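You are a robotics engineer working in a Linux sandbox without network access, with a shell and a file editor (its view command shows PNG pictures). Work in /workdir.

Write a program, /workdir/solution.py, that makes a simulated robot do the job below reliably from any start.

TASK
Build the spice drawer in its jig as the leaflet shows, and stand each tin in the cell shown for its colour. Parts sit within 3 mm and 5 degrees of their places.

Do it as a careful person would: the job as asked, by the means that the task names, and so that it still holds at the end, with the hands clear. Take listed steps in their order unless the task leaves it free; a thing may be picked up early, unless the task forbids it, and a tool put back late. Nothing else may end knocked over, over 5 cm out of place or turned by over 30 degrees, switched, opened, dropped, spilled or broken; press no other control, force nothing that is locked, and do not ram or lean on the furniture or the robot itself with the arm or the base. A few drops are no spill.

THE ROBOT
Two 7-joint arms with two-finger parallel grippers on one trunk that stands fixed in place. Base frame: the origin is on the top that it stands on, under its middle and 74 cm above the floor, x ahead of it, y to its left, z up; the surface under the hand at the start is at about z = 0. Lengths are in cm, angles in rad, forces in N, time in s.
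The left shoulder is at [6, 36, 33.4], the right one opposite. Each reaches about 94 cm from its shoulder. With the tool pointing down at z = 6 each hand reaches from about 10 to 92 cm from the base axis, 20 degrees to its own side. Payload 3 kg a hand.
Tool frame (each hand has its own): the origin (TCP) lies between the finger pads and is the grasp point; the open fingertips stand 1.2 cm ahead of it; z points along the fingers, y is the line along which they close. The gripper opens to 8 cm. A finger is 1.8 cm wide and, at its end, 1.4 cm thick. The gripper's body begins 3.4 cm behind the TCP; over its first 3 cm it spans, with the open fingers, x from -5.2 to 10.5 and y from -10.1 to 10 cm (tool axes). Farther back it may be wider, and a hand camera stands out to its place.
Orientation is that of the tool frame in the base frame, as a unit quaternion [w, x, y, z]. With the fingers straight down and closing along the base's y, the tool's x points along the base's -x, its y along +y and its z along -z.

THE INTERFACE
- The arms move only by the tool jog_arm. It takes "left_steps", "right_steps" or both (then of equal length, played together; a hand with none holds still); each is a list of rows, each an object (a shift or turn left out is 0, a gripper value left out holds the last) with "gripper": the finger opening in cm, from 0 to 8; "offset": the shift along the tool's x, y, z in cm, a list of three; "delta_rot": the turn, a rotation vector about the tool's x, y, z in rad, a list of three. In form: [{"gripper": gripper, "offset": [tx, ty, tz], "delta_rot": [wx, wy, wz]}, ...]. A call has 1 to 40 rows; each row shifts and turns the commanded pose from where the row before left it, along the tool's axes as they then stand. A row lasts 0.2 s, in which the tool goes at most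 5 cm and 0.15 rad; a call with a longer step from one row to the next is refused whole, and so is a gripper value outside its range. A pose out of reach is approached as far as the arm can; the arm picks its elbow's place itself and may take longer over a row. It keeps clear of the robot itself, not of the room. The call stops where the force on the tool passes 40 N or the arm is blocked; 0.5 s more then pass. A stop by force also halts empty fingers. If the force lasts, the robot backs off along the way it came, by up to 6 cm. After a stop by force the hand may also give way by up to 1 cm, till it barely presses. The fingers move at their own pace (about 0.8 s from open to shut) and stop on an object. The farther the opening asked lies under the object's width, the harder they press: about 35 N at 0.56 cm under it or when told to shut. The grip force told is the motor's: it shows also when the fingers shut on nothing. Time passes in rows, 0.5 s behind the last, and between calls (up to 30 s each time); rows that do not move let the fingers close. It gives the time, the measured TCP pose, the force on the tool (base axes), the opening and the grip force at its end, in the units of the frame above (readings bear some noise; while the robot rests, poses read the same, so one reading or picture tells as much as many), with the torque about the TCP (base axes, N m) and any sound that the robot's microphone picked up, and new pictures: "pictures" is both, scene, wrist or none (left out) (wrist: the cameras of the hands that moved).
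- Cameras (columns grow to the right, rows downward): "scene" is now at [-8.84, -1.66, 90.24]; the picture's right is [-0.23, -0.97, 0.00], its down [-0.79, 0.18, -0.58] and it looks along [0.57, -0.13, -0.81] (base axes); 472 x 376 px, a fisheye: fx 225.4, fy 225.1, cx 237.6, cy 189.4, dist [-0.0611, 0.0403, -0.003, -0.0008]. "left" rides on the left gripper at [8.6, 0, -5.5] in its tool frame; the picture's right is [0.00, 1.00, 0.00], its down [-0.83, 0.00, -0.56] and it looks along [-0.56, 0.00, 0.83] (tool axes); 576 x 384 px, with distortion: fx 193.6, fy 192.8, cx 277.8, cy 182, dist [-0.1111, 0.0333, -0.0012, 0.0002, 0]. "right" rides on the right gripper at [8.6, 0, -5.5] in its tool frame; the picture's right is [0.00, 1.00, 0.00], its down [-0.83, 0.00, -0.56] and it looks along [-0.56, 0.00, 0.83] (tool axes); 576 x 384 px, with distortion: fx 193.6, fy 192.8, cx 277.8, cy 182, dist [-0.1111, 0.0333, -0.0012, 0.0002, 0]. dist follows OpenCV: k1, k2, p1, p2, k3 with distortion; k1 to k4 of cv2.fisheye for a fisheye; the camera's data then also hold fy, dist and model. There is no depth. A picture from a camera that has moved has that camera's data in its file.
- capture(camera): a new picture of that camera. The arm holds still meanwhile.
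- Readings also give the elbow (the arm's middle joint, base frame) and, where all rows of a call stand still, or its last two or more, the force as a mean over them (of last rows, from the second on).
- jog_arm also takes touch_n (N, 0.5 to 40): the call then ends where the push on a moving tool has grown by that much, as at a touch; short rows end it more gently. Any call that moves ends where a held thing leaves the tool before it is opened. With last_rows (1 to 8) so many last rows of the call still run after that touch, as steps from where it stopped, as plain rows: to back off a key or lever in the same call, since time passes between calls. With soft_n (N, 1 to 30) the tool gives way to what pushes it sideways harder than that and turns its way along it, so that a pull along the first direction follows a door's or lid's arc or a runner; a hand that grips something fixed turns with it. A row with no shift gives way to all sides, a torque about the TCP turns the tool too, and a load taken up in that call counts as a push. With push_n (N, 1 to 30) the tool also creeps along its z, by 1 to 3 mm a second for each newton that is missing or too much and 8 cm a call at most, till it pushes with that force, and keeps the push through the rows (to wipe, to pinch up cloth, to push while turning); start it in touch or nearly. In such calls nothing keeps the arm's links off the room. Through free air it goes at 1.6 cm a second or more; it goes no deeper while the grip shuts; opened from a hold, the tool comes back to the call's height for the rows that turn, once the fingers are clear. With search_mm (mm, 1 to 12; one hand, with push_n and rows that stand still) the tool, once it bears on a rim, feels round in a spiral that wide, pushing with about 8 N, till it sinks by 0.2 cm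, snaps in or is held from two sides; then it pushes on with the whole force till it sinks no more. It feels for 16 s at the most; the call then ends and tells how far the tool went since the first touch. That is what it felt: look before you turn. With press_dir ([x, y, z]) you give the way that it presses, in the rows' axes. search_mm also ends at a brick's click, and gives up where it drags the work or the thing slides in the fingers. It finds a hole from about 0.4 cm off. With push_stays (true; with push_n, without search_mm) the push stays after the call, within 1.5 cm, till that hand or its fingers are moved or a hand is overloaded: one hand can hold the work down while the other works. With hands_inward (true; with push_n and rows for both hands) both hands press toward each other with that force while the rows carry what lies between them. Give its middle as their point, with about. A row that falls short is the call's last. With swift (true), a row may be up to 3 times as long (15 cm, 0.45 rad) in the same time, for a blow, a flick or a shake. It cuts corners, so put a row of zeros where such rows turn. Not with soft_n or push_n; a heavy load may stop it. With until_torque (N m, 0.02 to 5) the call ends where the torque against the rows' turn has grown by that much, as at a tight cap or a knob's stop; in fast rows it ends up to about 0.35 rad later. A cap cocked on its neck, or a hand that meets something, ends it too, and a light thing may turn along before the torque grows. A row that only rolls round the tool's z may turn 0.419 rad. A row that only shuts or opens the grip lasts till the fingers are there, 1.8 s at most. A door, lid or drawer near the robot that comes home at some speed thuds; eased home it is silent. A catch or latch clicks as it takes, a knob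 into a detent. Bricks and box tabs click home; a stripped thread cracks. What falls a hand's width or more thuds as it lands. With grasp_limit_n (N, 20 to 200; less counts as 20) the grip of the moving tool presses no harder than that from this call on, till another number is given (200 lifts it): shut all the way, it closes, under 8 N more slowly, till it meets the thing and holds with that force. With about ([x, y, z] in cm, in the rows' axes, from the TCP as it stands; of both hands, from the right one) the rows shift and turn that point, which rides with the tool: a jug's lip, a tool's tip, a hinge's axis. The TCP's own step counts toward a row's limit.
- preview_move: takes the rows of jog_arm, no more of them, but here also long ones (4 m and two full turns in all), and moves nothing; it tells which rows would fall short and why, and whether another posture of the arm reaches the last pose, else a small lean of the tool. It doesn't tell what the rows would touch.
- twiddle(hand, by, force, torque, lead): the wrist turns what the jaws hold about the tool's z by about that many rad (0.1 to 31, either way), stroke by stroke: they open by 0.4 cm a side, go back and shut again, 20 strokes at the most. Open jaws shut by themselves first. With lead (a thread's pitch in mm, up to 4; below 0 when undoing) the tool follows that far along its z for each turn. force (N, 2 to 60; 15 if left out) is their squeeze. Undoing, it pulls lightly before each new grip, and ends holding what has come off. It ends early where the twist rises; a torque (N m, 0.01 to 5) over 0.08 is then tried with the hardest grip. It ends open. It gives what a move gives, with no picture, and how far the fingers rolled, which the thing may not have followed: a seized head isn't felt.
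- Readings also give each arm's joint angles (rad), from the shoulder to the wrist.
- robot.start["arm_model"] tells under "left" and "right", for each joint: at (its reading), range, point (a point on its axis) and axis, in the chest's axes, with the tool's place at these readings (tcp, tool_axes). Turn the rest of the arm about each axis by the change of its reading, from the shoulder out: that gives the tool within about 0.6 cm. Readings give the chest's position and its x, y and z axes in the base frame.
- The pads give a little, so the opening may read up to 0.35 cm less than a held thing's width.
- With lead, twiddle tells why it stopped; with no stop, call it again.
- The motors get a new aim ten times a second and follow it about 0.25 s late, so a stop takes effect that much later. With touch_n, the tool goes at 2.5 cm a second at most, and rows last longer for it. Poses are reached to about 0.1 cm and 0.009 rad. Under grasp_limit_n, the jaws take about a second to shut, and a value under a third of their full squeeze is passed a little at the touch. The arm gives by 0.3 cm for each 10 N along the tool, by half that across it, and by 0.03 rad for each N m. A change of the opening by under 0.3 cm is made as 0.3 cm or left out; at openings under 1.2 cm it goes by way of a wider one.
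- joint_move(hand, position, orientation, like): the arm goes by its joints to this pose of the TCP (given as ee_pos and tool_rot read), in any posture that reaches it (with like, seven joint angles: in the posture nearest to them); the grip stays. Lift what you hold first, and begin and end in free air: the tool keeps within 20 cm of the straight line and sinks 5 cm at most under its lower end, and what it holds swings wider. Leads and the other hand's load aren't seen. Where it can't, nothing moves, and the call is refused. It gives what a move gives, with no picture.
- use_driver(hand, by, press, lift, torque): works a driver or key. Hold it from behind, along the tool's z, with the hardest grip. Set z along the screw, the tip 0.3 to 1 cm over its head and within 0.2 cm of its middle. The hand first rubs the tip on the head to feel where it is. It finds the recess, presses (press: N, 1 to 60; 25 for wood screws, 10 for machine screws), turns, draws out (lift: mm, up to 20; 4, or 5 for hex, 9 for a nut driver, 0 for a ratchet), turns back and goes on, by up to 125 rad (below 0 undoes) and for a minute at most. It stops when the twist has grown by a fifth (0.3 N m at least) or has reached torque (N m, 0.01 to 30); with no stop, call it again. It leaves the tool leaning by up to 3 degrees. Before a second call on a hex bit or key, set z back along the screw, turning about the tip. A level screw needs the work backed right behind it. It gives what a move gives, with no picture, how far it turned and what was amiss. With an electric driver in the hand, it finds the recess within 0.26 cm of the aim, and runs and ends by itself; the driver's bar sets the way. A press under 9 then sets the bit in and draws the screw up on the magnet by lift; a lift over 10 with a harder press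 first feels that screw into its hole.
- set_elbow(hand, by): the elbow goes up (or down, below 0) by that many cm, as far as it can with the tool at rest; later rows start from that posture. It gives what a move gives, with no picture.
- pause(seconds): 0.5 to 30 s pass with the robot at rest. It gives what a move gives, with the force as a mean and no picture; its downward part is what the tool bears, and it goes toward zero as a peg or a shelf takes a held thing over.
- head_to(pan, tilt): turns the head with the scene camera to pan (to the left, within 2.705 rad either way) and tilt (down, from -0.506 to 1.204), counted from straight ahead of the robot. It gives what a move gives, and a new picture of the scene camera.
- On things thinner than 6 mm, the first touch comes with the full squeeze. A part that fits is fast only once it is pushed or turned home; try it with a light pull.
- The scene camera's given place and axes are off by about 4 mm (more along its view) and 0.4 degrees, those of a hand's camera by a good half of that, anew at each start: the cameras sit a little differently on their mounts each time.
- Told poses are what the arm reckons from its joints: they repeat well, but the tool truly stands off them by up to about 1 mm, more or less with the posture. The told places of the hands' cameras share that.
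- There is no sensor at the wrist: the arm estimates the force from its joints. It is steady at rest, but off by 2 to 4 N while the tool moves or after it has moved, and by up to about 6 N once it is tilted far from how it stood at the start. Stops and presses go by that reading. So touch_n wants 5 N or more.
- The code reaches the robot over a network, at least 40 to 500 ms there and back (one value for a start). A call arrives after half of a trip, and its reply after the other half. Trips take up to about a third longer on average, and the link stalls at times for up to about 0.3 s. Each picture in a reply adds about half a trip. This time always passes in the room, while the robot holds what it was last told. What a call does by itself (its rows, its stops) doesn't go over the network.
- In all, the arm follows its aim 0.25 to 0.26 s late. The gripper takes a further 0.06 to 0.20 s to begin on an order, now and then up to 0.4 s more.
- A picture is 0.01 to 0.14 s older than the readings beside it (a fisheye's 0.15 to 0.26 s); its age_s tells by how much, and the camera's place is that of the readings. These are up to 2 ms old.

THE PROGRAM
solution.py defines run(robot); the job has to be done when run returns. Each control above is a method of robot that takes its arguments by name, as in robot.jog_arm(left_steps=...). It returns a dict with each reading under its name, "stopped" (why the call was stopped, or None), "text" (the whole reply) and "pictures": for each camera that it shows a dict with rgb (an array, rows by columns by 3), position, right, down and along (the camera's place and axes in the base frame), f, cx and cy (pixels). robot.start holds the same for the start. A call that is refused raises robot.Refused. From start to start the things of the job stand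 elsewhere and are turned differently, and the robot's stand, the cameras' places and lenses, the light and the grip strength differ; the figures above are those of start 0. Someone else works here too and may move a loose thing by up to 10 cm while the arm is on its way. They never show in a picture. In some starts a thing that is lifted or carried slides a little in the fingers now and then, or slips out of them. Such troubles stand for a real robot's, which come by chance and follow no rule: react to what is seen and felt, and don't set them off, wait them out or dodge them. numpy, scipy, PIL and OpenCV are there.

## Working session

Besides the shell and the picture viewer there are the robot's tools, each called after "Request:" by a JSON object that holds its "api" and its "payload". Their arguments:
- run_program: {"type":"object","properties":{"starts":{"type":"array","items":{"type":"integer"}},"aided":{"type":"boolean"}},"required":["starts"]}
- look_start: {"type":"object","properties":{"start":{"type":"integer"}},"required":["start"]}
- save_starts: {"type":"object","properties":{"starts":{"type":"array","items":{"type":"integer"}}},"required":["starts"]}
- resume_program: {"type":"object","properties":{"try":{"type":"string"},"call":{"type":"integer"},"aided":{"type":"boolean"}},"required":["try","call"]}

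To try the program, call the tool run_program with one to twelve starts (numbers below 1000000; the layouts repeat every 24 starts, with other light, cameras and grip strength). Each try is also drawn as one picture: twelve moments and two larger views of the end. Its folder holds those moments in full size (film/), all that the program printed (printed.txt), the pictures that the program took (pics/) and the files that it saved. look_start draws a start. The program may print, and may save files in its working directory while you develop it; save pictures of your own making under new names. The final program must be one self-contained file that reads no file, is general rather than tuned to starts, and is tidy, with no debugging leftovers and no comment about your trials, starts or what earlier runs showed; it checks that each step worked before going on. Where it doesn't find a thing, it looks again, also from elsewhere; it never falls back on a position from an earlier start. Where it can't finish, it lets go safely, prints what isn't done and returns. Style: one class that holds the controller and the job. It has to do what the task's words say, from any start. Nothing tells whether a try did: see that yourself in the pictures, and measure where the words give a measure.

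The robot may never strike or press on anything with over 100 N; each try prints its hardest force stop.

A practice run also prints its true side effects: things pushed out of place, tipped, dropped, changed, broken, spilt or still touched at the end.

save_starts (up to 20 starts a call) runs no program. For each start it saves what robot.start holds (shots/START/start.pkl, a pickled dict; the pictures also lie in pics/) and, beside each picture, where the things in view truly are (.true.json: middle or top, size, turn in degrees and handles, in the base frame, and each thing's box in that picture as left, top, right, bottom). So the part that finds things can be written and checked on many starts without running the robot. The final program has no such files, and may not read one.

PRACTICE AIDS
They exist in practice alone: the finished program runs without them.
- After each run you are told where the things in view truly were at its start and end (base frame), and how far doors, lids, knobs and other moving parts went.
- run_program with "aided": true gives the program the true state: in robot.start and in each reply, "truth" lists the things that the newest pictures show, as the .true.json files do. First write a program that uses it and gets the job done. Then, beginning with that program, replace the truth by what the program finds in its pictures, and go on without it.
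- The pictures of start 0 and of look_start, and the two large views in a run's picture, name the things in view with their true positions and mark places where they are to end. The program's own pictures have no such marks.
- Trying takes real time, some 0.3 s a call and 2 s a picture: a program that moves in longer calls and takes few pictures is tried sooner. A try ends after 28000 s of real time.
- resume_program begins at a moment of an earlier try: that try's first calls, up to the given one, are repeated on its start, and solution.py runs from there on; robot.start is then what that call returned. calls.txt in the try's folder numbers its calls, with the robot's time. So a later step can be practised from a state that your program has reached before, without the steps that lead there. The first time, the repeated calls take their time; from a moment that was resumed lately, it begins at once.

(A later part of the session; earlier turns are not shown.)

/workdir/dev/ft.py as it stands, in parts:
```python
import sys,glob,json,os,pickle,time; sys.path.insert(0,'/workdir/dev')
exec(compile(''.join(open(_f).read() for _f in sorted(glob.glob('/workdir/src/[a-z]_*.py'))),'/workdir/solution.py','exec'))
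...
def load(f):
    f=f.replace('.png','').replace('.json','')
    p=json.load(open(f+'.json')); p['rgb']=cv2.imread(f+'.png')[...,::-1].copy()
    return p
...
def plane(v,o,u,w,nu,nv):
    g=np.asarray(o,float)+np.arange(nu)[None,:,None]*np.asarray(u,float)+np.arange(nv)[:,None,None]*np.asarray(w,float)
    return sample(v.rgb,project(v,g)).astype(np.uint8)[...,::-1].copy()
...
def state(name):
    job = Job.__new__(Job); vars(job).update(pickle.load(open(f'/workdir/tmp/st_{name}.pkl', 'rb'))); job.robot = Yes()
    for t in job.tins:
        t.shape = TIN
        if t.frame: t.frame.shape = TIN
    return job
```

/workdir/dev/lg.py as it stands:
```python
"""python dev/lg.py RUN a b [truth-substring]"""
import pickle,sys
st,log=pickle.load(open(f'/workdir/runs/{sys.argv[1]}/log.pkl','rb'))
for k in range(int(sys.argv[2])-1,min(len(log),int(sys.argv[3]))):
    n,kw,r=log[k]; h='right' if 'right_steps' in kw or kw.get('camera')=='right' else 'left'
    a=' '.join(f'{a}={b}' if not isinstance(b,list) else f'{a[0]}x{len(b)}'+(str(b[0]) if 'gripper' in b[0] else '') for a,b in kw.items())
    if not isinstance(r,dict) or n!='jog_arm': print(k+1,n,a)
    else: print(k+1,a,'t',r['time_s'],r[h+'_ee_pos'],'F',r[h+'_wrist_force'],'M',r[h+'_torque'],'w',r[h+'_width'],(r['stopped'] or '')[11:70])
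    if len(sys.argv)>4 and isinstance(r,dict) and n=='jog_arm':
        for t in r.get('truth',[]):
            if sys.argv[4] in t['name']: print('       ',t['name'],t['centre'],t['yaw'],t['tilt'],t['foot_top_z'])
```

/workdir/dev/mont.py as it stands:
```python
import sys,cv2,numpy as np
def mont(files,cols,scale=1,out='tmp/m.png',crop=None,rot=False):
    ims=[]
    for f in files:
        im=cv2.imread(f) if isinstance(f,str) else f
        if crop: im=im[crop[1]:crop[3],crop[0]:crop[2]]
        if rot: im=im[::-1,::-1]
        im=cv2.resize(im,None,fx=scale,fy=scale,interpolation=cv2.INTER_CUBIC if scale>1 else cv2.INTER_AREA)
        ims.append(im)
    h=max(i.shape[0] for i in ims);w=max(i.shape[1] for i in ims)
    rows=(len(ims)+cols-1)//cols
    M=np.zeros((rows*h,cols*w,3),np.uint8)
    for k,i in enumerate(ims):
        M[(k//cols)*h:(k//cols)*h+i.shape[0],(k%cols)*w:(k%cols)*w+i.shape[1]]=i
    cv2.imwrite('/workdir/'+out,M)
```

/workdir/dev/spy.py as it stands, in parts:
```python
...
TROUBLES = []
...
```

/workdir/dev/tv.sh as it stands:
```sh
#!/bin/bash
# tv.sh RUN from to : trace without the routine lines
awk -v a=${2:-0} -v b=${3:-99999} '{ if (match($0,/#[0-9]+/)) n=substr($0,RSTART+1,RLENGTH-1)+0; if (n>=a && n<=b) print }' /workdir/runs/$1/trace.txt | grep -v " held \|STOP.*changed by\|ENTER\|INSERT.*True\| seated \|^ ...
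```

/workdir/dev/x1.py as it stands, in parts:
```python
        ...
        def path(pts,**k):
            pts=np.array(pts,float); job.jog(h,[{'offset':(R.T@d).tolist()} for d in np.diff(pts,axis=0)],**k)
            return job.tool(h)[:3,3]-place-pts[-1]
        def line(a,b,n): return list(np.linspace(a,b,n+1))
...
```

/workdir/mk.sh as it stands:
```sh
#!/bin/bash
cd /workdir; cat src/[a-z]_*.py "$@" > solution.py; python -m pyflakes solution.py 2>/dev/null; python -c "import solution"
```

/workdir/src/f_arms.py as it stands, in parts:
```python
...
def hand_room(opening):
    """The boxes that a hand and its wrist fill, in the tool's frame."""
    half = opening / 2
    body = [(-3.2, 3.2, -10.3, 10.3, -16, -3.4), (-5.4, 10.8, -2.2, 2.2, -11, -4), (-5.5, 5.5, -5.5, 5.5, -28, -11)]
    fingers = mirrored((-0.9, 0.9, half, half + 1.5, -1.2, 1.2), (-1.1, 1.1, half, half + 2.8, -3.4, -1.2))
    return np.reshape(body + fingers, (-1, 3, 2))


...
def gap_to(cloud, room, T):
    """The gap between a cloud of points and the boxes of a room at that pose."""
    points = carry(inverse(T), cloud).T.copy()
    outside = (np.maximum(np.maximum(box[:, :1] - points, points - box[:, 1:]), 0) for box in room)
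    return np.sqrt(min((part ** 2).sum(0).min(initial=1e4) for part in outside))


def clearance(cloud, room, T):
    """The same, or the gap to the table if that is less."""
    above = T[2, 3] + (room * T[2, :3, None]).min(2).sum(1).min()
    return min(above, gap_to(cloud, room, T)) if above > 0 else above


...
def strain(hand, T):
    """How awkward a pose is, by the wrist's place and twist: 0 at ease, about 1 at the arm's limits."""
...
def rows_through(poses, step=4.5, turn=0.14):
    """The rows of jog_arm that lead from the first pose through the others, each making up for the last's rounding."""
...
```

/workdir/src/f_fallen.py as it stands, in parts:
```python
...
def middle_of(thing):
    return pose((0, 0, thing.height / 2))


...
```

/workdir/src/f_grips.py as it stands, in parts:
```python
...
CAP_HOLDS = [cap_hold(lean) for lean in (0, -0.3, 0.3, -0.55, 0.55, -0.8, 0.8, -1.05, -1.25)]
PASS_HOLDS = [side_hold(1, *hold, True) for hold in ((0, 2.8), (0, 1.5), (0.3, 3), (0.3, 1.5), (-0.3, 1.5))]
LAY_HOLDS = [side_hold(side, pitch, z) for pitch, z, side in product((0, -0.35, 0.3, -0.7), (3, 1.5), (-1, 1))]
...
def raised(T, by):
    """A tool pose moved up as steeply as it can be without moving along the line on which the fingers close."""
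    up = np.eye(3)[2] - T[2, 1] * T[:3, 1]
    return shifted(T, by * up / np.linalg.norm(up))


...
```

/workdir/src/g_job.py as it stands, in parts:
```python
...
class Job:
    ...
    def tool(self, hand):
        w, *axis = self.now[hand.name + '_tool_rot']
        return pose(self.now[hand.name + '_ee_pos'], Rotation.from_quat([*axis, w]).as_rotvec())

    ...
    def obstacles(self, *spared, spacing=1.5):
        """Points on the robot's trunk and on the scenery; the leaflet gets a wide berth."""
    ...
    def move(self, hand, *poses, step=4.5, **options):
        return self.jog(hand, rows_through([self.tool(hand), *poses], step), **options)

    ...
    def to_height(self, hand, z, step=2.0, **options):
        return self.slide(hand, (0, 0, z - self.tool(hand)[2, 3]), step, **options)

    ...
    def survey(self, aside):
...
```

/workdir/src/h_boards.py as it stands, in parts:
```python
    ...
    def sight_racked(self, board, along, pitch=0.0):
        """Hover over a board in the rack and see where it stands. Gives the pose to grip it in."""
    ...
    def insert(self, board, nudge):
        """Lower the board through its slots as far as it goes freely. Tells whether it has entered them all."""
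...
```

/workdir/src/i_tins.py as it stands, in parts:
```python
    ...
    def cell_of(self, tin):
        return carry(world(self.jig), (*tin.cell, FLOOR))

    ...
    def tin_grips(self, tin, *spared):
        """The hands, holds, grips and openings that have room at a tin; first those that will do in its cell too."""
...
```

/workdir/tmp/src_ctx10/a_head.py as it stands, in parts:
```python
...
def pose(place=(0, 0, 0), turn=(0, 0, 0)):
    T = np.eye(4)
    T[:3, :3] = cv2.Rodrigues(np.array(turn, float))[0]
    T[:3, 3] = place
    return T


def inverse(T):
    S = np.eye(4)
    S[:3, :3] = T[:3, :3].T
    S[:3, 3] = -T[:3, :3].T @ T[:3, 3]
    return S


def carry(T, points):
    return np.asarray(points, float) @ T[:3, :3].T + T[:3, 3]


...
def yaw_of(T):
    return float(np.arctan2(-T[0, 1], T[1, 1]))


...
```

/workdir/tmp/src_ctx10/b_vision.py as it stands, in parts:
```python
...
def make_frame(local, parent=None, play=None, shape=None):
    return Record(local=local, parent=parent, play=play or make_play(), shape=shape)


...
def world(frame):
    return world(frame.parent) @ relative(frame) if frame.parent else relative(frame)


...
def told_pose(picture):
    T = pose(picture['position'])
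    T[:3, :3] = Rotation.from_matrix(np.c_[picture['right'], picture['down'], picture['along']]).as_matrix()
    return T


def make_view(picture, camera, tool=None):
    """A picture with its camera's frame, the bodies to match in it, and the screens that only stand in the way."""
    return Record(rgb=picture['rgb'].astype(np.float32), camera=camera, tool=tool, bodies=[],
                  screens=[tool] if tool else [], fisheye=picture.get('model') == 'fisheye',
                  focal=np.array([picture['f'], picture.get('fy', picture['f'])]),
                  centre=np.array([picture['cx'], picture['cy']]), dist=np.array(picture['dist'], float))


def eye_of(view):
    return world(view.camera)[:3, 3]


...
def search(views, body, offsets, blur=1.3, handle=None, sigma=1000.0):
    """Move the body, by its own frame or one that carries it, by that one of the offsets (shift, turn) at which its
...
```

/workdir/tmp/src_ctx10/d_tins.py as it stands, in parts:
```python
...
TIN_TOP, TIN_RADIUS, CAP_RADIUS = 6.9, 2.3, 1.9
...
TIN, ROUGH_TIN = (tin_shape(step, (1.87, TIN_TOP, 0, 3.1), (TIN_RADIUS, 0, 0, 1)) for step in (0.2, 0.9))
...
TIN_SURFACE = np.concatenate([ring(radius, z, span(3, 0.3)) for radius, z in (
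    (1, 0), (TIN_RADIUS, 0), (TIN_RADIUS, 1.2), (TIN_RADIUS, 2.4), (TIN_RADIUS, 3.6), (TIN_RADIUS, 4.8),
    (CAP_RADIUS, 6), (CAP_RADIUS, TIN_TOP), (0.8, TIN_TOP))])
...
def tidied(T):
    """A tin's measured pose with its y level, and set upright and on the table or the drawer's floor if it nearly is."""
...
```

```bash
cd /workdir && dev/tv.sh 032_start78 395 450 170; python - <<'E'
import pickle
for run,n in (('032_start78',445),('030_start69',184)):
    s,log=pickle.load(open(f'runs/{run}/log.pkl','rb'))
    print(log[n-1][2]['stopped'])
E
cat src/c_kit.py | sed -n 1,119p
```

```text
#413 TROUBLE the short 4 does not go into its lane merit 0.71
 #420 PUT BACK [34.77 40.7 0.58] 
#442 == short 4 racked [35.08 40.62 0.58] [0.06 -0.03 0. 0.28 -0. -0.04] share 0.83 
 #445 STOP stopped in row 1 (left hand): the force on the tool passed its limit at 384 N (the readings are from after the [39.38, 40.95, 5.51] [0.0, 1.2, 1.5]
stopped in row 1 (left hand): the force on the tool passed its limit at 384 N (the readings are from after the stop); the commanded pose is now the measured one
stopped in row 1 (left hand): the force on the tool passed its limit at 40 N (the readings are from after the stop); the commanded pose is now the measured one

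# ---------------------------------------------------------------- the kit
# The jig's frame lies on the table under the middle of the drawer front's inner face, x towards the back.
# A board's frame lies in the middle of its lower edge, x along it.

STRAIGHT_IN = [(0, -0.25, 0), (0, -1.25, 0)]
ONE_END_FIRST = [(-0.25, 0.05, 0.012), (-0.25, -0.35, 0.025), (0.12, -0.35, 0.025), (0.12, -0.75, 0), (0, -1.25, 0)]


def mirrored(*boxes):
    return list(boxes) + [(x0, x1, -y1, -y0, z0, z1) for x0, x1, y0, y1, z0, z1 in boxes]


def notches(places, y0, y1, z0, z1, half=0.35):
    return [(x - half, x + half, y0, y1, z0, z1) for x in places]


def divider_shape(half, slots, chamfered, mouth):
    """A divider whose top is chamfered to that distance on both sides of some places."""
    return make_shape([(-half, half, -0.3, 0.3, 0, 3.6)], slots + notches(chamfered, -0.3, 0.3, 3.45, 3.6, mouth),
                      vague=notches(np.add.outer(chamfered, (-mouth, mouth)).ravel(), -1, 1, 3.4, 3.5, 0.05))


def side_shape(inner):
    return make_shape([(-9.6, 10.4, -0.6, 0.6, 0, 5.2), (-10.4, -9.6, -0.3, 0.3, 0, 5.2)],
                      notches((-4.3, 1.7, 8), 0, 0.6 * inner, 0, 5.2),
                      vague=[(7.4, 8.6, -1, 1, -1, 6), (-11, -9.61, -1, 1, -1, 6)])


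def joined(a, b):
    return Record(lines=np.r_[a.lines, b.lines + a.lines.max() + 1],
                  **{key: np.r_[getattr(a, key), getattr(b, key)] for key in ('blocks', 'points', 'axes')})


def make_board(name, shape, racked, place, yaw=0.0, grip=0.0, entries=((6.0, 0),), way_in=STRAIGHT_IN, drop=0.0, twin=None):
    """A board with its places in rack and drawer, and how it is handled.

    grip: where along it the fingers go. entries: the heights of its foot at which it meets slots, each with a shift
    along it that keeps its shoulder free. way_in: its shifts along and down, and its tilts, from just over a slot on.
    drop: how far over the floor the hand must leave it to stay off the drawer's front. twin: an axis about which it
    may be turned round."""
    low, high = shape.blocks[:, :, 0].min(0), shape.blocks[:, :, 1].max(0)
    middle = pose((0, 0, high[2] / 2))
    twins = [pose()] + ([middle @ pose(turn=np.pi * np.array(twin)) @ inverse(middle)] if twin else [])
    return Record(name=name, shape=shape, half=high[0], thick=high[1] - low[1], height=high[2], twins=twins,
                  racked=pose((*racked, RACK_FLOOR)), seated=pose((*place, FLOOR), (0, 0, yaw)),
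                  grip=grip, entries=entries, way_in=way_in, drop=drop,
                  lane=None, marks=None, tries=0, tried=[], frame=None, lost=None, steps=0, astray=False, done=False)


def make_boards():
    """The boards in the order of the leaflet."""
    side = dict(grip=-1.0, entries=((FRONT_TOP, 0.25), (3.7, -0.02)))
    across, short = dict(yaw=-np.pi / 2, way_in=ONE_END_FIRST), dict(grip=2.15, entries=((6.0, -0.1), (2.6, 0)))
    return [make_board('left side', LEFT_SIDE, (7.1, 21.5), (9.6, 15.3), **side),
            make_board('right side', RIGHT_SIDE, (7.1, 25.2), (9.6, -15.3), **side),
            make_board('back', BACK, (7.5, 28.9), (17.6, 0), twin=(0, 1, 0), **across),
            make_board('rear long divider', LONG, (7.5, 32.6), (11.3, 0), twin=(0, 0, 1), **across),
            make_board('front long divider', LONG, (7.5, 36.3), (5.3, 0), twin=(0, 0, 1), drop=1.3, **across)] + [
        make_board(f'short divider {k + 1}', SHORT, racked, (10.65, 6 * k - 9), **short)
        for k, racked in enumerate([(15.9, 40), (15.9, 43.7), (-1, 40), (-1, 43.7)])]


FLOOR, RACK_FLOOR, FRONT_TOP = 0.8, 0.6, 8.2
SLOTS = (-9, -3, 3, 9)
DRAWER = joined(make_shape([(0, 18.25, -15.9, 15.9, 0, FLOOR), (-1.6, 0, -17.5, 17.5, 0, FRONT_TOP)],
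                           mirrored((-0.83, 0, 14.95, 15.65, FLOOR, FRONT_TOP))),
                make_shape([(-2.07, -1.6, -17.5, 17.5, 0, FRONT_TOP)]))
RACK = make_shape([(-8.4, 23.2, y, y + 0.8, 0, 1.8) for k, half in enumerate([0.7] * 3 + [0.4] * 4)
                   for y in 21.5 + 3.7 * k + np.array([half, -half - 0.8])] + [(-8.4, 23.2, 20, 44.9, 0, RACK_FLOOR)],
                  vague=[(-9, 24, 19, 46, -1, 1.7)], spacing=0.7)
FITTINGS = make_shape([(-5.5, -2.07, -2, 2, 2, 6)] + mirrored((18.1, 21.5, 13.6, 17.2, 0, 3.6)), spacing=50)
FRONT = make_shape([(-1.62, 0.02, -17.52, 17.52, FLOOR, FRONT_TOP + 0.02)], spacing=50)
TRUNK = make_shape([(-7.5, 7.5, -7.5, 7.5, 0, 4), (-7, 4, -4, 4, 0, 22)] + mirrored((-1, 13, 29, 43, 0, 22)), spacing=50)
LEFT_SIDE, RIGHT_SIDE = side_shape(-1), side_shape(1)
BACK = make_shape([(-14.7, 14.7, -0.6, 0.6, 0, 5.2), (-15.25, 15.25, -0.3, 0.3, 0, 5.2)],
                  notches(SLOTS, -0.6, -0.05, 0, 5.2),
                  vague=[(14.6, 16, -1, 1, -1, 6), (-16, -14.6, -1, 1, -1, 6)])
LONG = divider_shape(15.23, notches(SLOTS, -0.3, 0.3, 1.77, 3.6), SLOTS, 0.5)
SHORT = divider_shape(6.7, notches((-5.35, 0.65), -0.3, 0.3, 0, 1.83), (-6.7, 6.7), 0.15)


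def gripper_shape(opening):
    """What of the hand shows in its own camera, a little enlarged, in the tool's frame."""
    half = opening / 2
    return make_shape([(-3.4, 3.4, -10.2, 10.2, -9, -3.3)] + mirrored(
        (-1.1, 1.1, half - 0.02, half + 1.6, -1.2, 1.4), (-1.25, 1.25, half + 0.2, half + 2.3, -2.2, -1.2),
        (-1.25, 1.25, half + 0.2, half + 2.9, -3.3, -2.2)), spacing=50)


def colour_steps(view, points):
    """The colour steps along rows of points in the tool's frame, each scaled to under 1."""
    image = np.log(cv2.GaussianBlur(view.rgb, (0, 0), 0.8) + 12)
    steps = 30 * np.diff(sample(image, project(view, carry(world(view.tool), points))), axis=-2)
    return steps / (np.linalg.norm(steps, axis=-1, keepdims=True) + 1)


def top_marks(board, view):
    """How the top of a held board shows in the hand's camera, along two rows."""
    ends = carry(relative(board.frame), grid((-board.half - 0.15, board.half + 0.15), [0], [board.height]))
    eye, top = relative(view.camera)[:3, 3], ends[:, 2].mean()
    xs = eye[0] - (top - eye[2]) * np.tan(np.arange(-0.15, 1.27, 0.005))
    xs = xs[(xs > ends[:, 0].min()) & (xs < ends[:, 0].max())]
    points = np.array([grid(xs, [side * board.thick], [top]) for side in (-0.3, 0.3)])
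    return Record(points=points, steps=colour_steps(view, points), slid=0.0)


def slip_of(marks, view):
    """How a board has moved in the fingers since its marks were noted: along, down, and in tilt."""
    slips = grid(span(0.5, 0.05), span(0.7, 0.1) + 0.4, span(0.24, 0.01))
    x, y, z = np.moveaxis(marks.points, -1, 0)
    scores = -0.03 * np.log1p(((slips / (0.1, 0.05, 0.02)) ** 2).sum(1))
    for part in np.array_split(np.arange(len(slips)), 20):
        along, down, tilt = slips[part].T[:, :, None, None]
        c, s = np.cos(tilt), np.sin(tilt)
        steps = colour_steps(view, np.stack([along + c * x + s * z, y + 0 * c, down + c * z - s * x], -1))
        scores[part] += (steps * marks.steps).sum(-1).clip(0).sum((1, 2)) / (marks.steps ** 2).sum()
    return slips[scores.argmax()]
```

```bash
cd /workdir && cat > dev/griptest.py <<'E'
def script(job):
    import re as _re
    rng = np.random.default_rng(1); job.survey(0); hand = job.left; R = job.robot.r
    for method in ('plain', 'limit', 'stage'):
      for board in (job.boards[8], job.boards[3], job.boards[5]):
        job.now = R.jog_arm(left_steps=[{'gripper': 2.0}], grasp_limit_n=34 if method == 'limit' else 200)
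        grip = job.sight_racked(board, board.grip); job.move(hand, raised(grip, 2.3), step=0.5); job.move(hand, grip, step=0.5)
        count = 0; stops = []; t0 = job.now['time_s']; forces = []
        while count < 300:
            rows = []; at = job.tool(hand); per = 4 if method == 'stage' else 3; n = 0
            while len(rows) + per <= 40:
                T = grip @ pose(rng.uniform(-1, 1, 3) * (0.25, 0.06, 0.12), rng.uniform(-1, 1, 3) * 0.006)
                rows += rows_through([at, T], 5) + [{'gripper': 0.95}] * (method == 'stage') + [{'gripper': 0.0}, {'gripper': 2.0}]; at = T; n += 1
            job.now = R.jog_arm(left_steps=rows[:-1]); s = job.now['stopped']; forces.append(job.now['left_grasp_force'])
            if s:
                row = int(_re.search(r'row (\d+)', s)[1]); n = row // per + 1
                stops.append((row % per, _re.search(r'at (\d+) N', s)[1] if ' N' in s else s[20:60], (job.tool(hand) - grip)[:3, 3].round(1).tolist()))
            count += n
            job.now = R.jog_arm(left_steps=[{'gripper': 2.0}])
            if s and np.linalg.norm((job.tool(hand) - grip)[:3, 3]) > 0.6:
                job.to_height(hand, 9); grip = job.sight_racked(board, board.grip); job.move(hand, raised(grip, 2.3), step=0.5); job.move(hand, grip, step=0.5)
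        TROUBLES.append(f'{method} {board.name} n={count} t={job.now["time_s"] - t0:.0f} F={np.median(forces):.0f} {stops}\n')
        job.to_height(hand, 10)
E
./mk.sh dev/spy.py dev/griptest.py
```

```text
(no output)
```

Request:
{"api": "run_program", "payload": {"starts": [78]}}

```text
start 78: the program ran to its end; ended at 94 s after 59 calls; force stops 0; side effects: none; picture: runs/035_start78/film.png
truly, at the start (base frame, cm): drawer side middle [37.1, 18.5, 3.2], turned 0.0 degrees; drawer side middle [37.1, 22.2, 3.2], turned 0.0 degrees; drawer back middle [37.5, 25.9, 3.2], turned 0.0 degrees; long divider middle [37.5, 29.6, 2.4], turned 0.0 degrees; long divider middle [37.5, 33.3, 2.4], turned 0.0 degrees; short divider middle [29.0, 37.0, 2.4], turned 0.0 degrees; short divider middle [29.0, 40.7, 2.4], turned 0.0 degrees; short divider middle [45.9, 37.0, 2.4], turned 0.0 degrees; short divider middle [45.9, 40.7, 2.4], turned 0.0 degrees; paprika tin middle [37.5, -55.6, 3.5], turned 14.0 degrees; sage tin middle [48.4, -52.8, 3.5], turned 61.0 degrees; turmeric tin middle [9.8, -10.8, 3.5], turned 91.0 degrees; pepper tin middle [41.3, -32.2, 3.5], turned -156.0 degrees; juniper tin middle [20.7, -30.0, 3.5], turned -160.0 degrees; salt tin middle [29.1, -25.1, 3.5], turned -96.0 degrees; cloves tin middle [49.3, -33.8, 3.5], turned -171.0 degrees
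truly, at the end (base frame, cm): drawer side middle [37.1, 18.5, 3.2], turned 0.0 degrees; drawer side middle [37.1, 22.2, 3.2], turned 0.0 degrees; drawer back middle [37.5, 25.9, 3.2], turned 0.0 degrees; long divider middle [37.5, 33.3, 2.4], turned 0.0 degrees; short divider middle [29.0, 37.0, 2.4], turned 0.0 degrees; short divider middle [29.0, 40.7, 2.4], turned 0.0 degrees; short divider middle [45.9, 37.0, 2.4], turned 0.0 degrees; paprika tin middle [37.5, -55.6, 3.5], turned 14.0 degrees; sage tin middle [48.4, -52.8, 3.5], turned 61.0 degrees; turmeric tin middle [9.8, -10.8, 3.5], turned 91.0 degrees; pepper tin middle [41.3, -32.2, 3.5], turned -156.0 degrees; mace tin middle [22.1, -47.5, 3.5], turned 97.0 degrees; juniper tin middle [20.7, -30.0, 3.5], turned -160.0 degrees; salt tin middle [29.1, -25.1, 3.5], turned -96.0 degrees; cloves tin middle [49.3, -33.8, 3.5], turned -171.0 degrees; basil tin middle [61.7, -30.6, 3.5], turned -7.0 degrees
END|0|0|cpu 12|RuntimeError('the left hand does not get to its goal')
```

```bash
cd /workdir && sed -i 's/(job.boards\[8\], job.boards\[3\], job.boards\[5\])/(job.boards[6], job.boards[3], job.boards[5])/' dev/griptest.py && ./mk.sh dev/spy.py dev/griptest.py
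```

```text
(no output)
```

Request:
{"api": "run_program", "payload": {"starts": [78], "aided": true}}

```text
start 78: the program ran to its end; ended at 4128 s after 604 calls; force stops 14, the hardest at 46 N; side effects: none; picture: runs/036_start78/film.png
truly, at the start (base frame, cm): drawer side middle [37.1, 18.5, 3.2], turned 0.0 degrees; drawer side middle [37.1, 22.2, 3.2], turned 0.0 degrees; drawer back middle [37.5, 25.9, 3.2], turned 0.0 degrees; long divider middle [37.5, 29.6, 2.4], turned 0.0 degrees; long divider middle [37.5, 33.3, 2.4], turned 0.0 degrees; short divider middle [29.0, 37.0, 2.4], turned 0.0 degrees; short divider middle [29.0, 40.7, 2.4], turned 0.0 degrees; short divider middle [45.9, 37.0, 2.4], turned 0.0 degrees; short divider middle [45.9, 40.7, 2.4], turned 0.0 degrees; paprika tin middle [37.5, -55.6, 3.5], turned 14.0 degrees; sage tin middle [48.4, -52.8, 3.5], turned 61.0 degrees; turmeric tin middle [9.8, -10.8, 3.5], turned 91.0 degrees; pepper tin middle [41.3, -32.2, 3.5], turned -156.0 degrees; juniper tin middle [20.7, -30.0, 3.5], turned -160.0 degrees; salt tin middle [29.1, -25.1, 3.5], turned -96.0 degrees; cloves tin middle [49.3, -33.8, 3.5], turned -171.0 degrees
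truly, at the end (base frame, cm): drawer side middle [37.1, 18.5, 3.2], turned 0.0 degrees; drawer side middle [37.1, 22.2, 3.2], turned 0.0 degrees; drawer back middle [37.5, 26.0, 3.2], turned 0.0 degrees; long divider middle [38.4, 29.8, 2.4], turned 0.0 degrees; long divider middle [37.5, 33.5, 2.4], turned 0.0 degrees; short divider middle [29.0, 37.0, 2.4], turned 0.0 degrees; short divider middle [29.0, 40.7, 2.4], turned 0.0 degrees; short divider middle [47.8, 37.1, 2.4], turned 0.0 degrees; short divider middle [47.2, 40.8, 2.4], turned 0.0 degrees; paprika tin middle [37.5, -55.6, 3.5], turned 14.0 degrees; sage tin middle [48.4, -52.8, 3.5], turned 61.0 degrees; turmeric tin middle [9.8, -10.8, 3.5], turned 91.0 degrees; pepper tin middle [41.3, -32.2, 3.5], turned -156.0 degrees; mace tin middle [22.1, -47.5, 3.5], turned 97.0 degrees; juniper tin middle [20.7, -30.0, 3.5], turned -160.0 degrees; salt tin middle [29.1, -25.1, 3.5], turned -96.0 degrees
END|0|0|cpu 16||plain short divider 2 n=304 t=377 F=32 [(2, '40', [-0.1, 0.0, -0.1])]
|plain rear long divider n=307 t=396 F=32 [(2, '40', [-0.2, -0.0, -0.1])]
|plain short divider 1 n=312 t=386 F=32 []
|limit short divider 2 n=311 t=390 F=32 [(2, '40', [-0.1, -0.1, -0.0])]
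|limit rear long divider n=308 t=468 F=32 [(2, '40', [-0.1, -0.0, -0.1]), (2, '40', [-0.0, -0.0, -0.1])]
|limit short divider 1 n=305 t=400 F=32 [(2, '40', [0.1, -0.1, -0.0])]
|stage short divider 2 n=301 t=543 F=32 [(3, '46', [0.2, 0.0, 0.2]), (3, '40', [0.2, -0.1, -0.1]), (3, '40', [-0.1, -0.1, -0.0]), (3, '40', [0.2, -0.1, 0.0])]
|stage rear long divider n=300 t=538 F=32 []
|stage short divider 1 n=305 t=469 F=32 [(3, '40', [-0.0, -0.1, 0.0]), (3, '40', [-0.1, -0.1, 0.0]), (3, '40', [-0.2, -0.1, -0.1]), (3, '40', [0.1, -0.1, -0.0])]
```

```bash
cd /workdir && cat > dev/fk.py <<'E'
import numpy as np
from scipy.spatial.transform import Rotation as R
def fk(st,h,q):
    m=st['arm_model'][h]; P=np.array(m['point'],float); A=np.array(m['axis'],float); tcp=np.array(m['tcp'],float); d=np.array(q)-m['at']
    for k in range(7):
        r=R.from_rotvec(A[k]*d[k]); P[k+1:]=P[k]+r.apply(P[k+1:]-P[k]) if k<6 else P[k+1:]; tcp=P[k]+r.apply(tcp-P[k])
        if k<6: A[k+1:]=r.apply(A[k+1:])
    return P+st['chest position'],A,tcp+st['chest position']
E
python - <<'E'
import pickle,sys,numpy as np; sys.path.insert(0,'dev')
from fk import fk
np.set_printoptions(precision=1,suppress=True)
for run,n in (('034_start73',522),('034_start76',665)):
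    s,log=pickle.load(open(f'runs/{run}/log.pkl','rb'))
    P,A,t=fk(s,'right',log[n-1][2]['right_joint angles'])
    print(run,'elbow',P[3],'j5',P[4],'j6',P[5],'axis6',A[5],'j7',P[6],'tcp',t)
print(s['arm_model']['right']['range'], s['arm_model']['right']['at'])
E
cat src/e_leaflet.py | head -14; cat dev/snap.py
```

```text
034_start73 elbow [ 32.  -55.2  28.6] j5 [ 47.3 -20.7  17.7] j6 [ 47.3 -20.7  17.7] axis6 [-0.7 -0.  -0.7] j7 [41.3 -9.5 23. ] tcp [41.6  0.5 22.3]
034_start76 elbow [ 35.9 -41.6  45.2] j5 [ 70.5 -30.4  30.3] j6 [ 70.5 -30.4  30.3] axis6 [-0.5  0.9 -0.1] j7 [ 64.5 -34.5  18.5] tcp [ 56.2 -39.1  15.2]
[[-2.86234, 2.86234], [-1.72788, 1.72788], [-2.86234, 2.86234], [0.10472, 3.03687], [-2.86234, 2.86234], [-0.57596, 3.12414], [-3.64774, 2.07694]] [0.55397, 0.2159, 0.08744, 1.94534, -0.02251, 0.98122, 0.65171]


# ---------------------------------------------------------------- the leaflet
# It leans back behind the jig. Its last panel shows the drawer from above, a coloured disc in each cell.

PAGE = make_shape([(0, 0.2, -21.1, 21.1, 0.35, 30.9)], spacing=0.5)
PAGE_LEAN = 0.52
PANEL = np.array([0, -10.1, 5.2])
CELLS = [(x, y) for x in (14.3, 8.3) for y in (12, 6, 0, -6, -12)]


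def disc_colours(view, page):
    """The colour that the panel shows in each cell, sampled where the grid of discs is most colourful."""
    discs = PANEL + [(0, 0.273 * y, 0.28 * (x - 8.4)) for x, y in CELLS]
"""snap.py RUN CALL... : replay with the run's own solution.py; pickle the job's state as it is when these calls are about to be made"""
import sys, pickle, copy, cv2, contextlib, io
run_, stops = sys.argv[1], [int(a) for a in sys.argv[2:]]
G = {'__name__': 'sol'}; exec(compile(open(f'/workdir/runs/{run_}/solution.py').read(), 'solution.py', 'exec'), G)
class Done(BaseException): pass
class Tape:
    class Refused(Exception): pass
    def __init__(s): s.start, s.log = pickle.load(open(f'/workdir/runs/{run_}/log.pkl', 'rb')); s.k = 0
    def __getattr__(s, name):
        def call(**kw):
            if s.k + 1 in stops:
                state = {k: v for k, v in vars(G['JOB']).items() if k != 'robot' and not callable(v)}
                pickle.dump(state, open(f'/workdir/tmp/st_{run_}_{s.k + 1}.pkl', 'wb')); print('saved', s.k + 1, file=sys.stderr)
            if s.k + 1 >= max(stops): raise Done()
            n, _, r = s.log[s.k]
            if n != name: print('DIVERGED at', s.k + 1, n, name, file=sys.stderr); raise Done()
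            s.k += 1
            if isinstance(r, str): raise s.Refused(r)
            for p in r.get('pictures', {}).values():
                if p['rgb'].ndim < 3: p['rgb'] = cv2.imdecode(p['rgb'], 1)
            return r
        return call
with contextlib.redirect_stdout(io.StringIO()):
    try: G['run'](G['Spy'](Tape()))
    except Done: pass
```

```bash
cd /workdir && cat > dev/cover.py <<'E'
from ft import *
job=state(sys.argv[1]); K=int(sys.argv[2]); rng=np.random.default_rng(int(sys.argv[3]))
for h in job.hands: h.load=None
for k,t in enumerate(job.tins): t.frame=make_frame(pose(job.cell_of(t)),shape=TIN) if k<K else None; t.done=k<K
tin=job.tins[9]; cloud=job.obstacles(spacing=0.5); tree=cKDTree(cloud); J=world(job.jig)
out=[]; t0=time.time()
while len(out)<int(sys.argv[4]):
    p=carry(J,(rng.uniform(-30,30),rng.uniform(-32,22),TIN_RADIUS)); T=tidied(pose(p,(0,0,rng.uniform(-np.pi,np.pi)))@pose(turn=(0,np.pi/2,0))@inverse(middle_of(tin)))
    q=carry(inverse(J),p)
    if -2<q[0]<18.5 and abs(q[1])<16 or q[0]>25 and abs(q[1]+2)<21 or np.hypot(*p[:2])<8: continue
    d=tree.query(carry(T,TIN_SURFACE))[0].min()
    if d<0.3 or d>7: continue
    tin.frame=make_frame(T,shape=TIN); g=next(job.tin_grips(tin),None)
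    out.append((T,d,None if g is None else (g[0].name,g[1].stands,g[1].passes)))
print(sum(o[2] is None for o in out),len(out),time.time()-t0)
im=np.full((560,660,3),255,np.uint8); f=lambda p:(int((30-p[1])*9+20),int((66-p[0])*8))
for p in cloud[::3]: cv2.circle(im,f(p),0,(170,170,170),-1)
for T,d,g in out:
    c=(0,0,255) if g is None else (0,160,0) if g[1] or g[2] else (255,150,0)
    cv2.line(im,f(T[:3,3]),f(carry(T,(0,0,6.9))),c,2 if g is None else 1); cv2.circle(im,f(carry(T,(0,0,6.9))),3,c,-1)
cv2.imwrite(f'/workdir/tmp/cov{sys.argv[3]}.png',im); pickle.dump(out,open(f'/workdir/tmp/cov{sys.argv[3]}.pkl','wb'))
E
export OMP_NUM_THREADS=1 OPENBLAS_NUM_THREADS=1; cd dev; (python cover.py 032_start74_400 5 1 220 & python cover.py 032_start80_408 8 2 220; wait); python -c "
import cv2,numpy as np; cv2.imwrite('/workdir/tmp/m.png',np.hstack([cv2.imread('/workdir/tmp/cov%d.png'%k) for k in (1,2)]))"
```

```text
9 220 25.623783826828003
20 220 44.49892473220825
```

View /workdir/tmp/m.png

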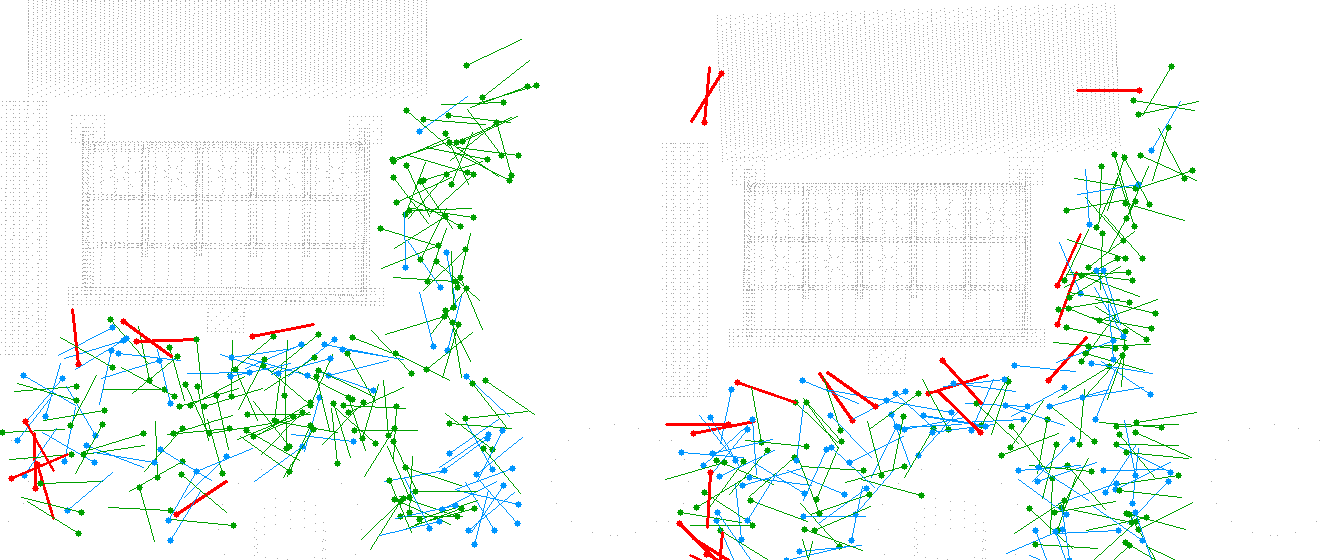

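```bash
cd /workdir && export OMP_NUM_THREADS=1 OPENBLAS_NUM_THREADS=1; (python dev/snap.py 034_start77 422 780 & (python dev/snap.py 034_start76 580 960; ) ; wait) 2>&1; (python dev/snap.py 034_start74 573 589 780 838) 2>&1; ls tmp/st_*
```

```text
saved 422
saved 580
saved 780
saved 960
saved 573
saved 589
saved 780
saved 838
tmp/st_032_start74_393.pkl
tmp/st_032_start74_400.pkl
tmp/st_032_start76_1045.pkl
tmp/st_032_start77_504.pkl
tmp/st_032_start77_524.pkl
tmp/st_032_start80_408.pkl
tmp/st_032_start80_703.pkl
tmp/st_034_start74_573.pkl
tmp/st_034_start74_589.pkl
tmp/st_034_start74_780.pkl
tmp/st_034_start74_838.pkl
tmp/st_034_start76_580.pkl
tmp/st_034_start76_960.pkl
tmp/st_034_start77_422.pkl
tmp/st_034_start77_780.pkl
```

```bash
cd /workdir/dev && export OMP_NUM_THREADS=1 OPENBLAS_NUM_THREADS=1; cat > /tmp/a.py <<'E'
import sys; sys.path.insert(0,'/workdir/dev')
from ft import *
for name,k in (('034_start77_422',1),('034_start76_580',3),('034_start74_838',8)):
    job=state(name); tin=job.tins[k]; T=tin.lost if not tin.frame else world(tin.frame); tin.frame=make_frame(T,shape=TIN)
    print(name,T[:3,3],T[:3,2],'page',world(job.page)[:3,3],yaw_of(world(job.page)), 'grips',len(list(job.tin_grips(tin))))
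    cloud=job.obstacles(tin,spacing=0.7)
    for hn,holds in (('cap',CAP_HOLDS),('pass',PASS_HOLDS),('lay',LAY_HOLDS)):
        best=[]
        for i,h in enumerate(holds):
            room=hand_room(min(h.width+.8,8))
            for hand in job.hands:
              for turn in np.arange(36)*np.pi/18:
                G=T@pose(turn=(0,0,turn))@h.local
                if abs(G[2,1])<.3 and G[2,2]<-.3 and strain(hand,G)<1.15:
                    c=[clearance(cloud,room,raised(G,u)) for u in (0,2,5,10)]
                    best.append((round(min(c),2),i,hand.name,round(strain(hand,G),2),[round(gap_to(cloud,room[j:j+1],G),2) for j in range(len(room))]))
        best.sort(key=lambda b:(-b[0],-sum(x>0.1 for x in b[4]))); print(' ',hn,*[str(b).replace('np.float64','') for b in best[:2]],sep='\n    ')
E
python /tmp/a.py
```

```text
034_start77_422 [ 53.541 -13.709   0.793] [ 0.403 -0.19   0.895] page [55.057  2.002  0.092] -0.0031002122843251686 grips 0
 
    cap
    ((0.0), 6, 'left', (0.11), [(1.38), (0.85), (6.09), (0.18), (1.93), (0.0), (0.92)])
    ((0.0), 6, 'left', (0.37), [(0.58), (0.56), (5.48), (0.63), (2.31), (0.0), (0.2)])
 
    pass
    ((-2.51), 4, 'left', (0.04), [(0.0), (0.0), (0.16), (0.0), (0.36), (0.49), (0.0)])
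    ((-2.51), 4, 'right', (0.07), [(0.0), (0.0), (0.16), (0.0), (0.36), (0.49), (0.0)])
 
    lay
    ((0.0), 0, 'left', (0.34), [(0.0), (0.0), (0.0), (0.34), (1.3), (0.14), (0.75)])
    ((0.0), 0, 'right', (0.46), [(0.0), (0.0), (0.0), (0.34), (1.3), (0.14), (0.75)])
034_start76_580 [ 47.652 -18.296   2.369] [ 0.352  0.934 -0.052] page [52.734  2.775  0.156] -0.10550019171817737 grips 0
 
    cap
    ((0.0), 6, 'left', (0.89), [(0.0), (0.0), (0.0), (0.0), (0.0), (0.0), (0.0)])
    ((0.0), 6, 'right', (0.01), [(0.0), (0.0), (0.0), (0.0), (0.0), (0.0), (0.0)])
 
    pass
    ((0.0), 0, 'left', (0.94), [(0.0), (0.98), (1.63), (3.65), (3.62), (0.0), (0.0)])
    ((0.0), 0, 'left', (0.95), [(0.0), (0.54), (3.77), (3.36), (3.45), (0.0), (0.0)])
 
    lay
    ((0.0), 0, 'left', (0.03), [(0.0), (0.15), (3.73), (0.0), (0.0), (3.31), (3.27)])
    ((0.0), 1, 'left', (0.94), [(0.0), (0.84), (1.59), (3.6), (3.43), (0.0), (0.0)])
034_start74_838 [32.336 -7.102  2.827] [-0.021  1.     0.011] page [55.04   6.962  0.06 ] -0.0028863774473443437 grips 0
 
    cap
    ((0.0), 7, 'left', (0.01), [(0.0), (0.0), (1.09), (0.0), (0.0), (0.0), (0.0)])
    ((0.0), 7, 'left', (0.01), [(0.0), (0.0), (1.69), (0.0), (0.0), (0.0), (0.0)])
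 
    pass
    ((0.0), 0, 'right', (0.01), [(0.0), (0.03), (6.21), (0.0), (0.0), (0.0), (0.28)])
    ((0.0), 0, 'right', (0.01), [(0.0), (0.89), (6.22), (0.0), (0.0), (0.0), (0.0)])
 
    lay
    ((0.0), 16, 'left', (0.08), [(0.0), (0.41), (4.29), (1.16), (0.73), (0.0), (0.0)])
    ((0.0), 16, 'right', (0.07), [(0.0), (0.41), (4.29), (1.16), (0.73), (0.0), (0.0)])
```

```bash
cd /workdir && cat dev/sh.py; python dev/lg.py 034_start76 1119 1151 | grep capture | tr '\n' ' '; python dev/lg.py 034_start76 960 972 | grep capture | tr '\n' ' '; dev/tv.sh 034_start76 1119 1151 | grep -c preview
```

```text
"""python dev/sh.py RUN scale cols call call ... : montage of raw pictures by call number"""
import sys,pickle,cv2,numpy as np; sys.path.insert(0,'/workdir/dev')
from mont import mont
st,log=pickle.load(open(f'/workdir/runs/{sys.argv[1]}/log.pkl','rb')); ims=[]
for k in sys.argv[4:]:
    for cam,p in log[int(k)-1][2]['pictures'].items():
        im=cv2.imdecode(p['rgb'],1)[...,::-1]
        im=np.ascontiguousarray(im if cam=='scene' else im[::-1,::-1])
        cv2.putText(im,k,(5,20),0,.6,(0,255,255),2); ims.append(im)
mont(ims,int(sys.argv[3]),float(sys.argv[2]))
1119 capture camera=right 1130 capture camera=left 1133 capture camera=left 963 capture camera=left 966 capture camera=left 969 capture camera=left 972 capture camera=left 21
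```

```bash
cd /workdir && python dev/sh.py 034_start76 0.7 3 963 966 969 1119 1130 1133; dev/tv.sh 034_start76 1119 1151 100 | grep preview | cut -d: -f2 | cut -c1-40 | sort | uniq -c
```

```text
     18  the arm would meet the other arm; short
      3  the arm would meet the robot's body; sh
```

View /workdir/tmp/m.png

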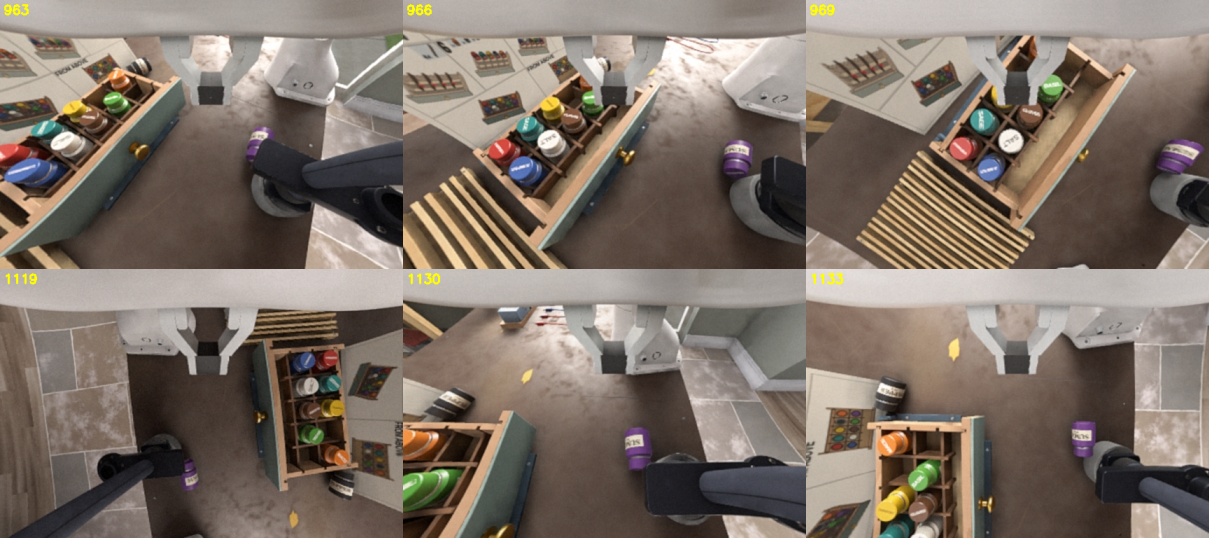

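```bash
cd /workdir/dev && cat > /tmp/a.py <<'E'
import sys; sys.path.insert(0,'/workdir/dev')
from ft import *
st,log=pickle.load(open('/workdir/runs/034_start76/log.pkl','rb')); ims=[]
for k in (963,966,969,1119,1130,1133):
    p=dict(next(iter(log[k-1][2]['pictures'].values()))); p['rgb']=cv2.imdecode(p['rgb'],1)
    v=make_view(p,make_frame(told_pose(p))); print(k,eye_of(v))
    s=0.07; im=plane(v,(16,14,0),(0,-s,0),(-s,0,0),400,400); im=cv2.convertScaleAbs(im,alpha=1.5)
    f=lambda x,y:(int((14-y)/s),int((16-x)/s))
    for r in (5,7.5): cv2.circle(im,f(0,0),int(r/s),(0,255,255),1)
    ims.append(im)
cv2.imwrite('/workdir/tmp/m.png',np.vstack([np.hstack(ims[:3]),np.hstack(ims[3:])]))
E
python /tmp/a.py
```

```text
963 [ 9.54  9.92 27.34]
966 [22.98 16.29 27.36]
969 [37.41 12.55 30.39]
1119 [13.83 10.12 37.29]
1130 [11.14 -0.43 27.38]
1133 [ 20.94 -11.89  30.49]
```

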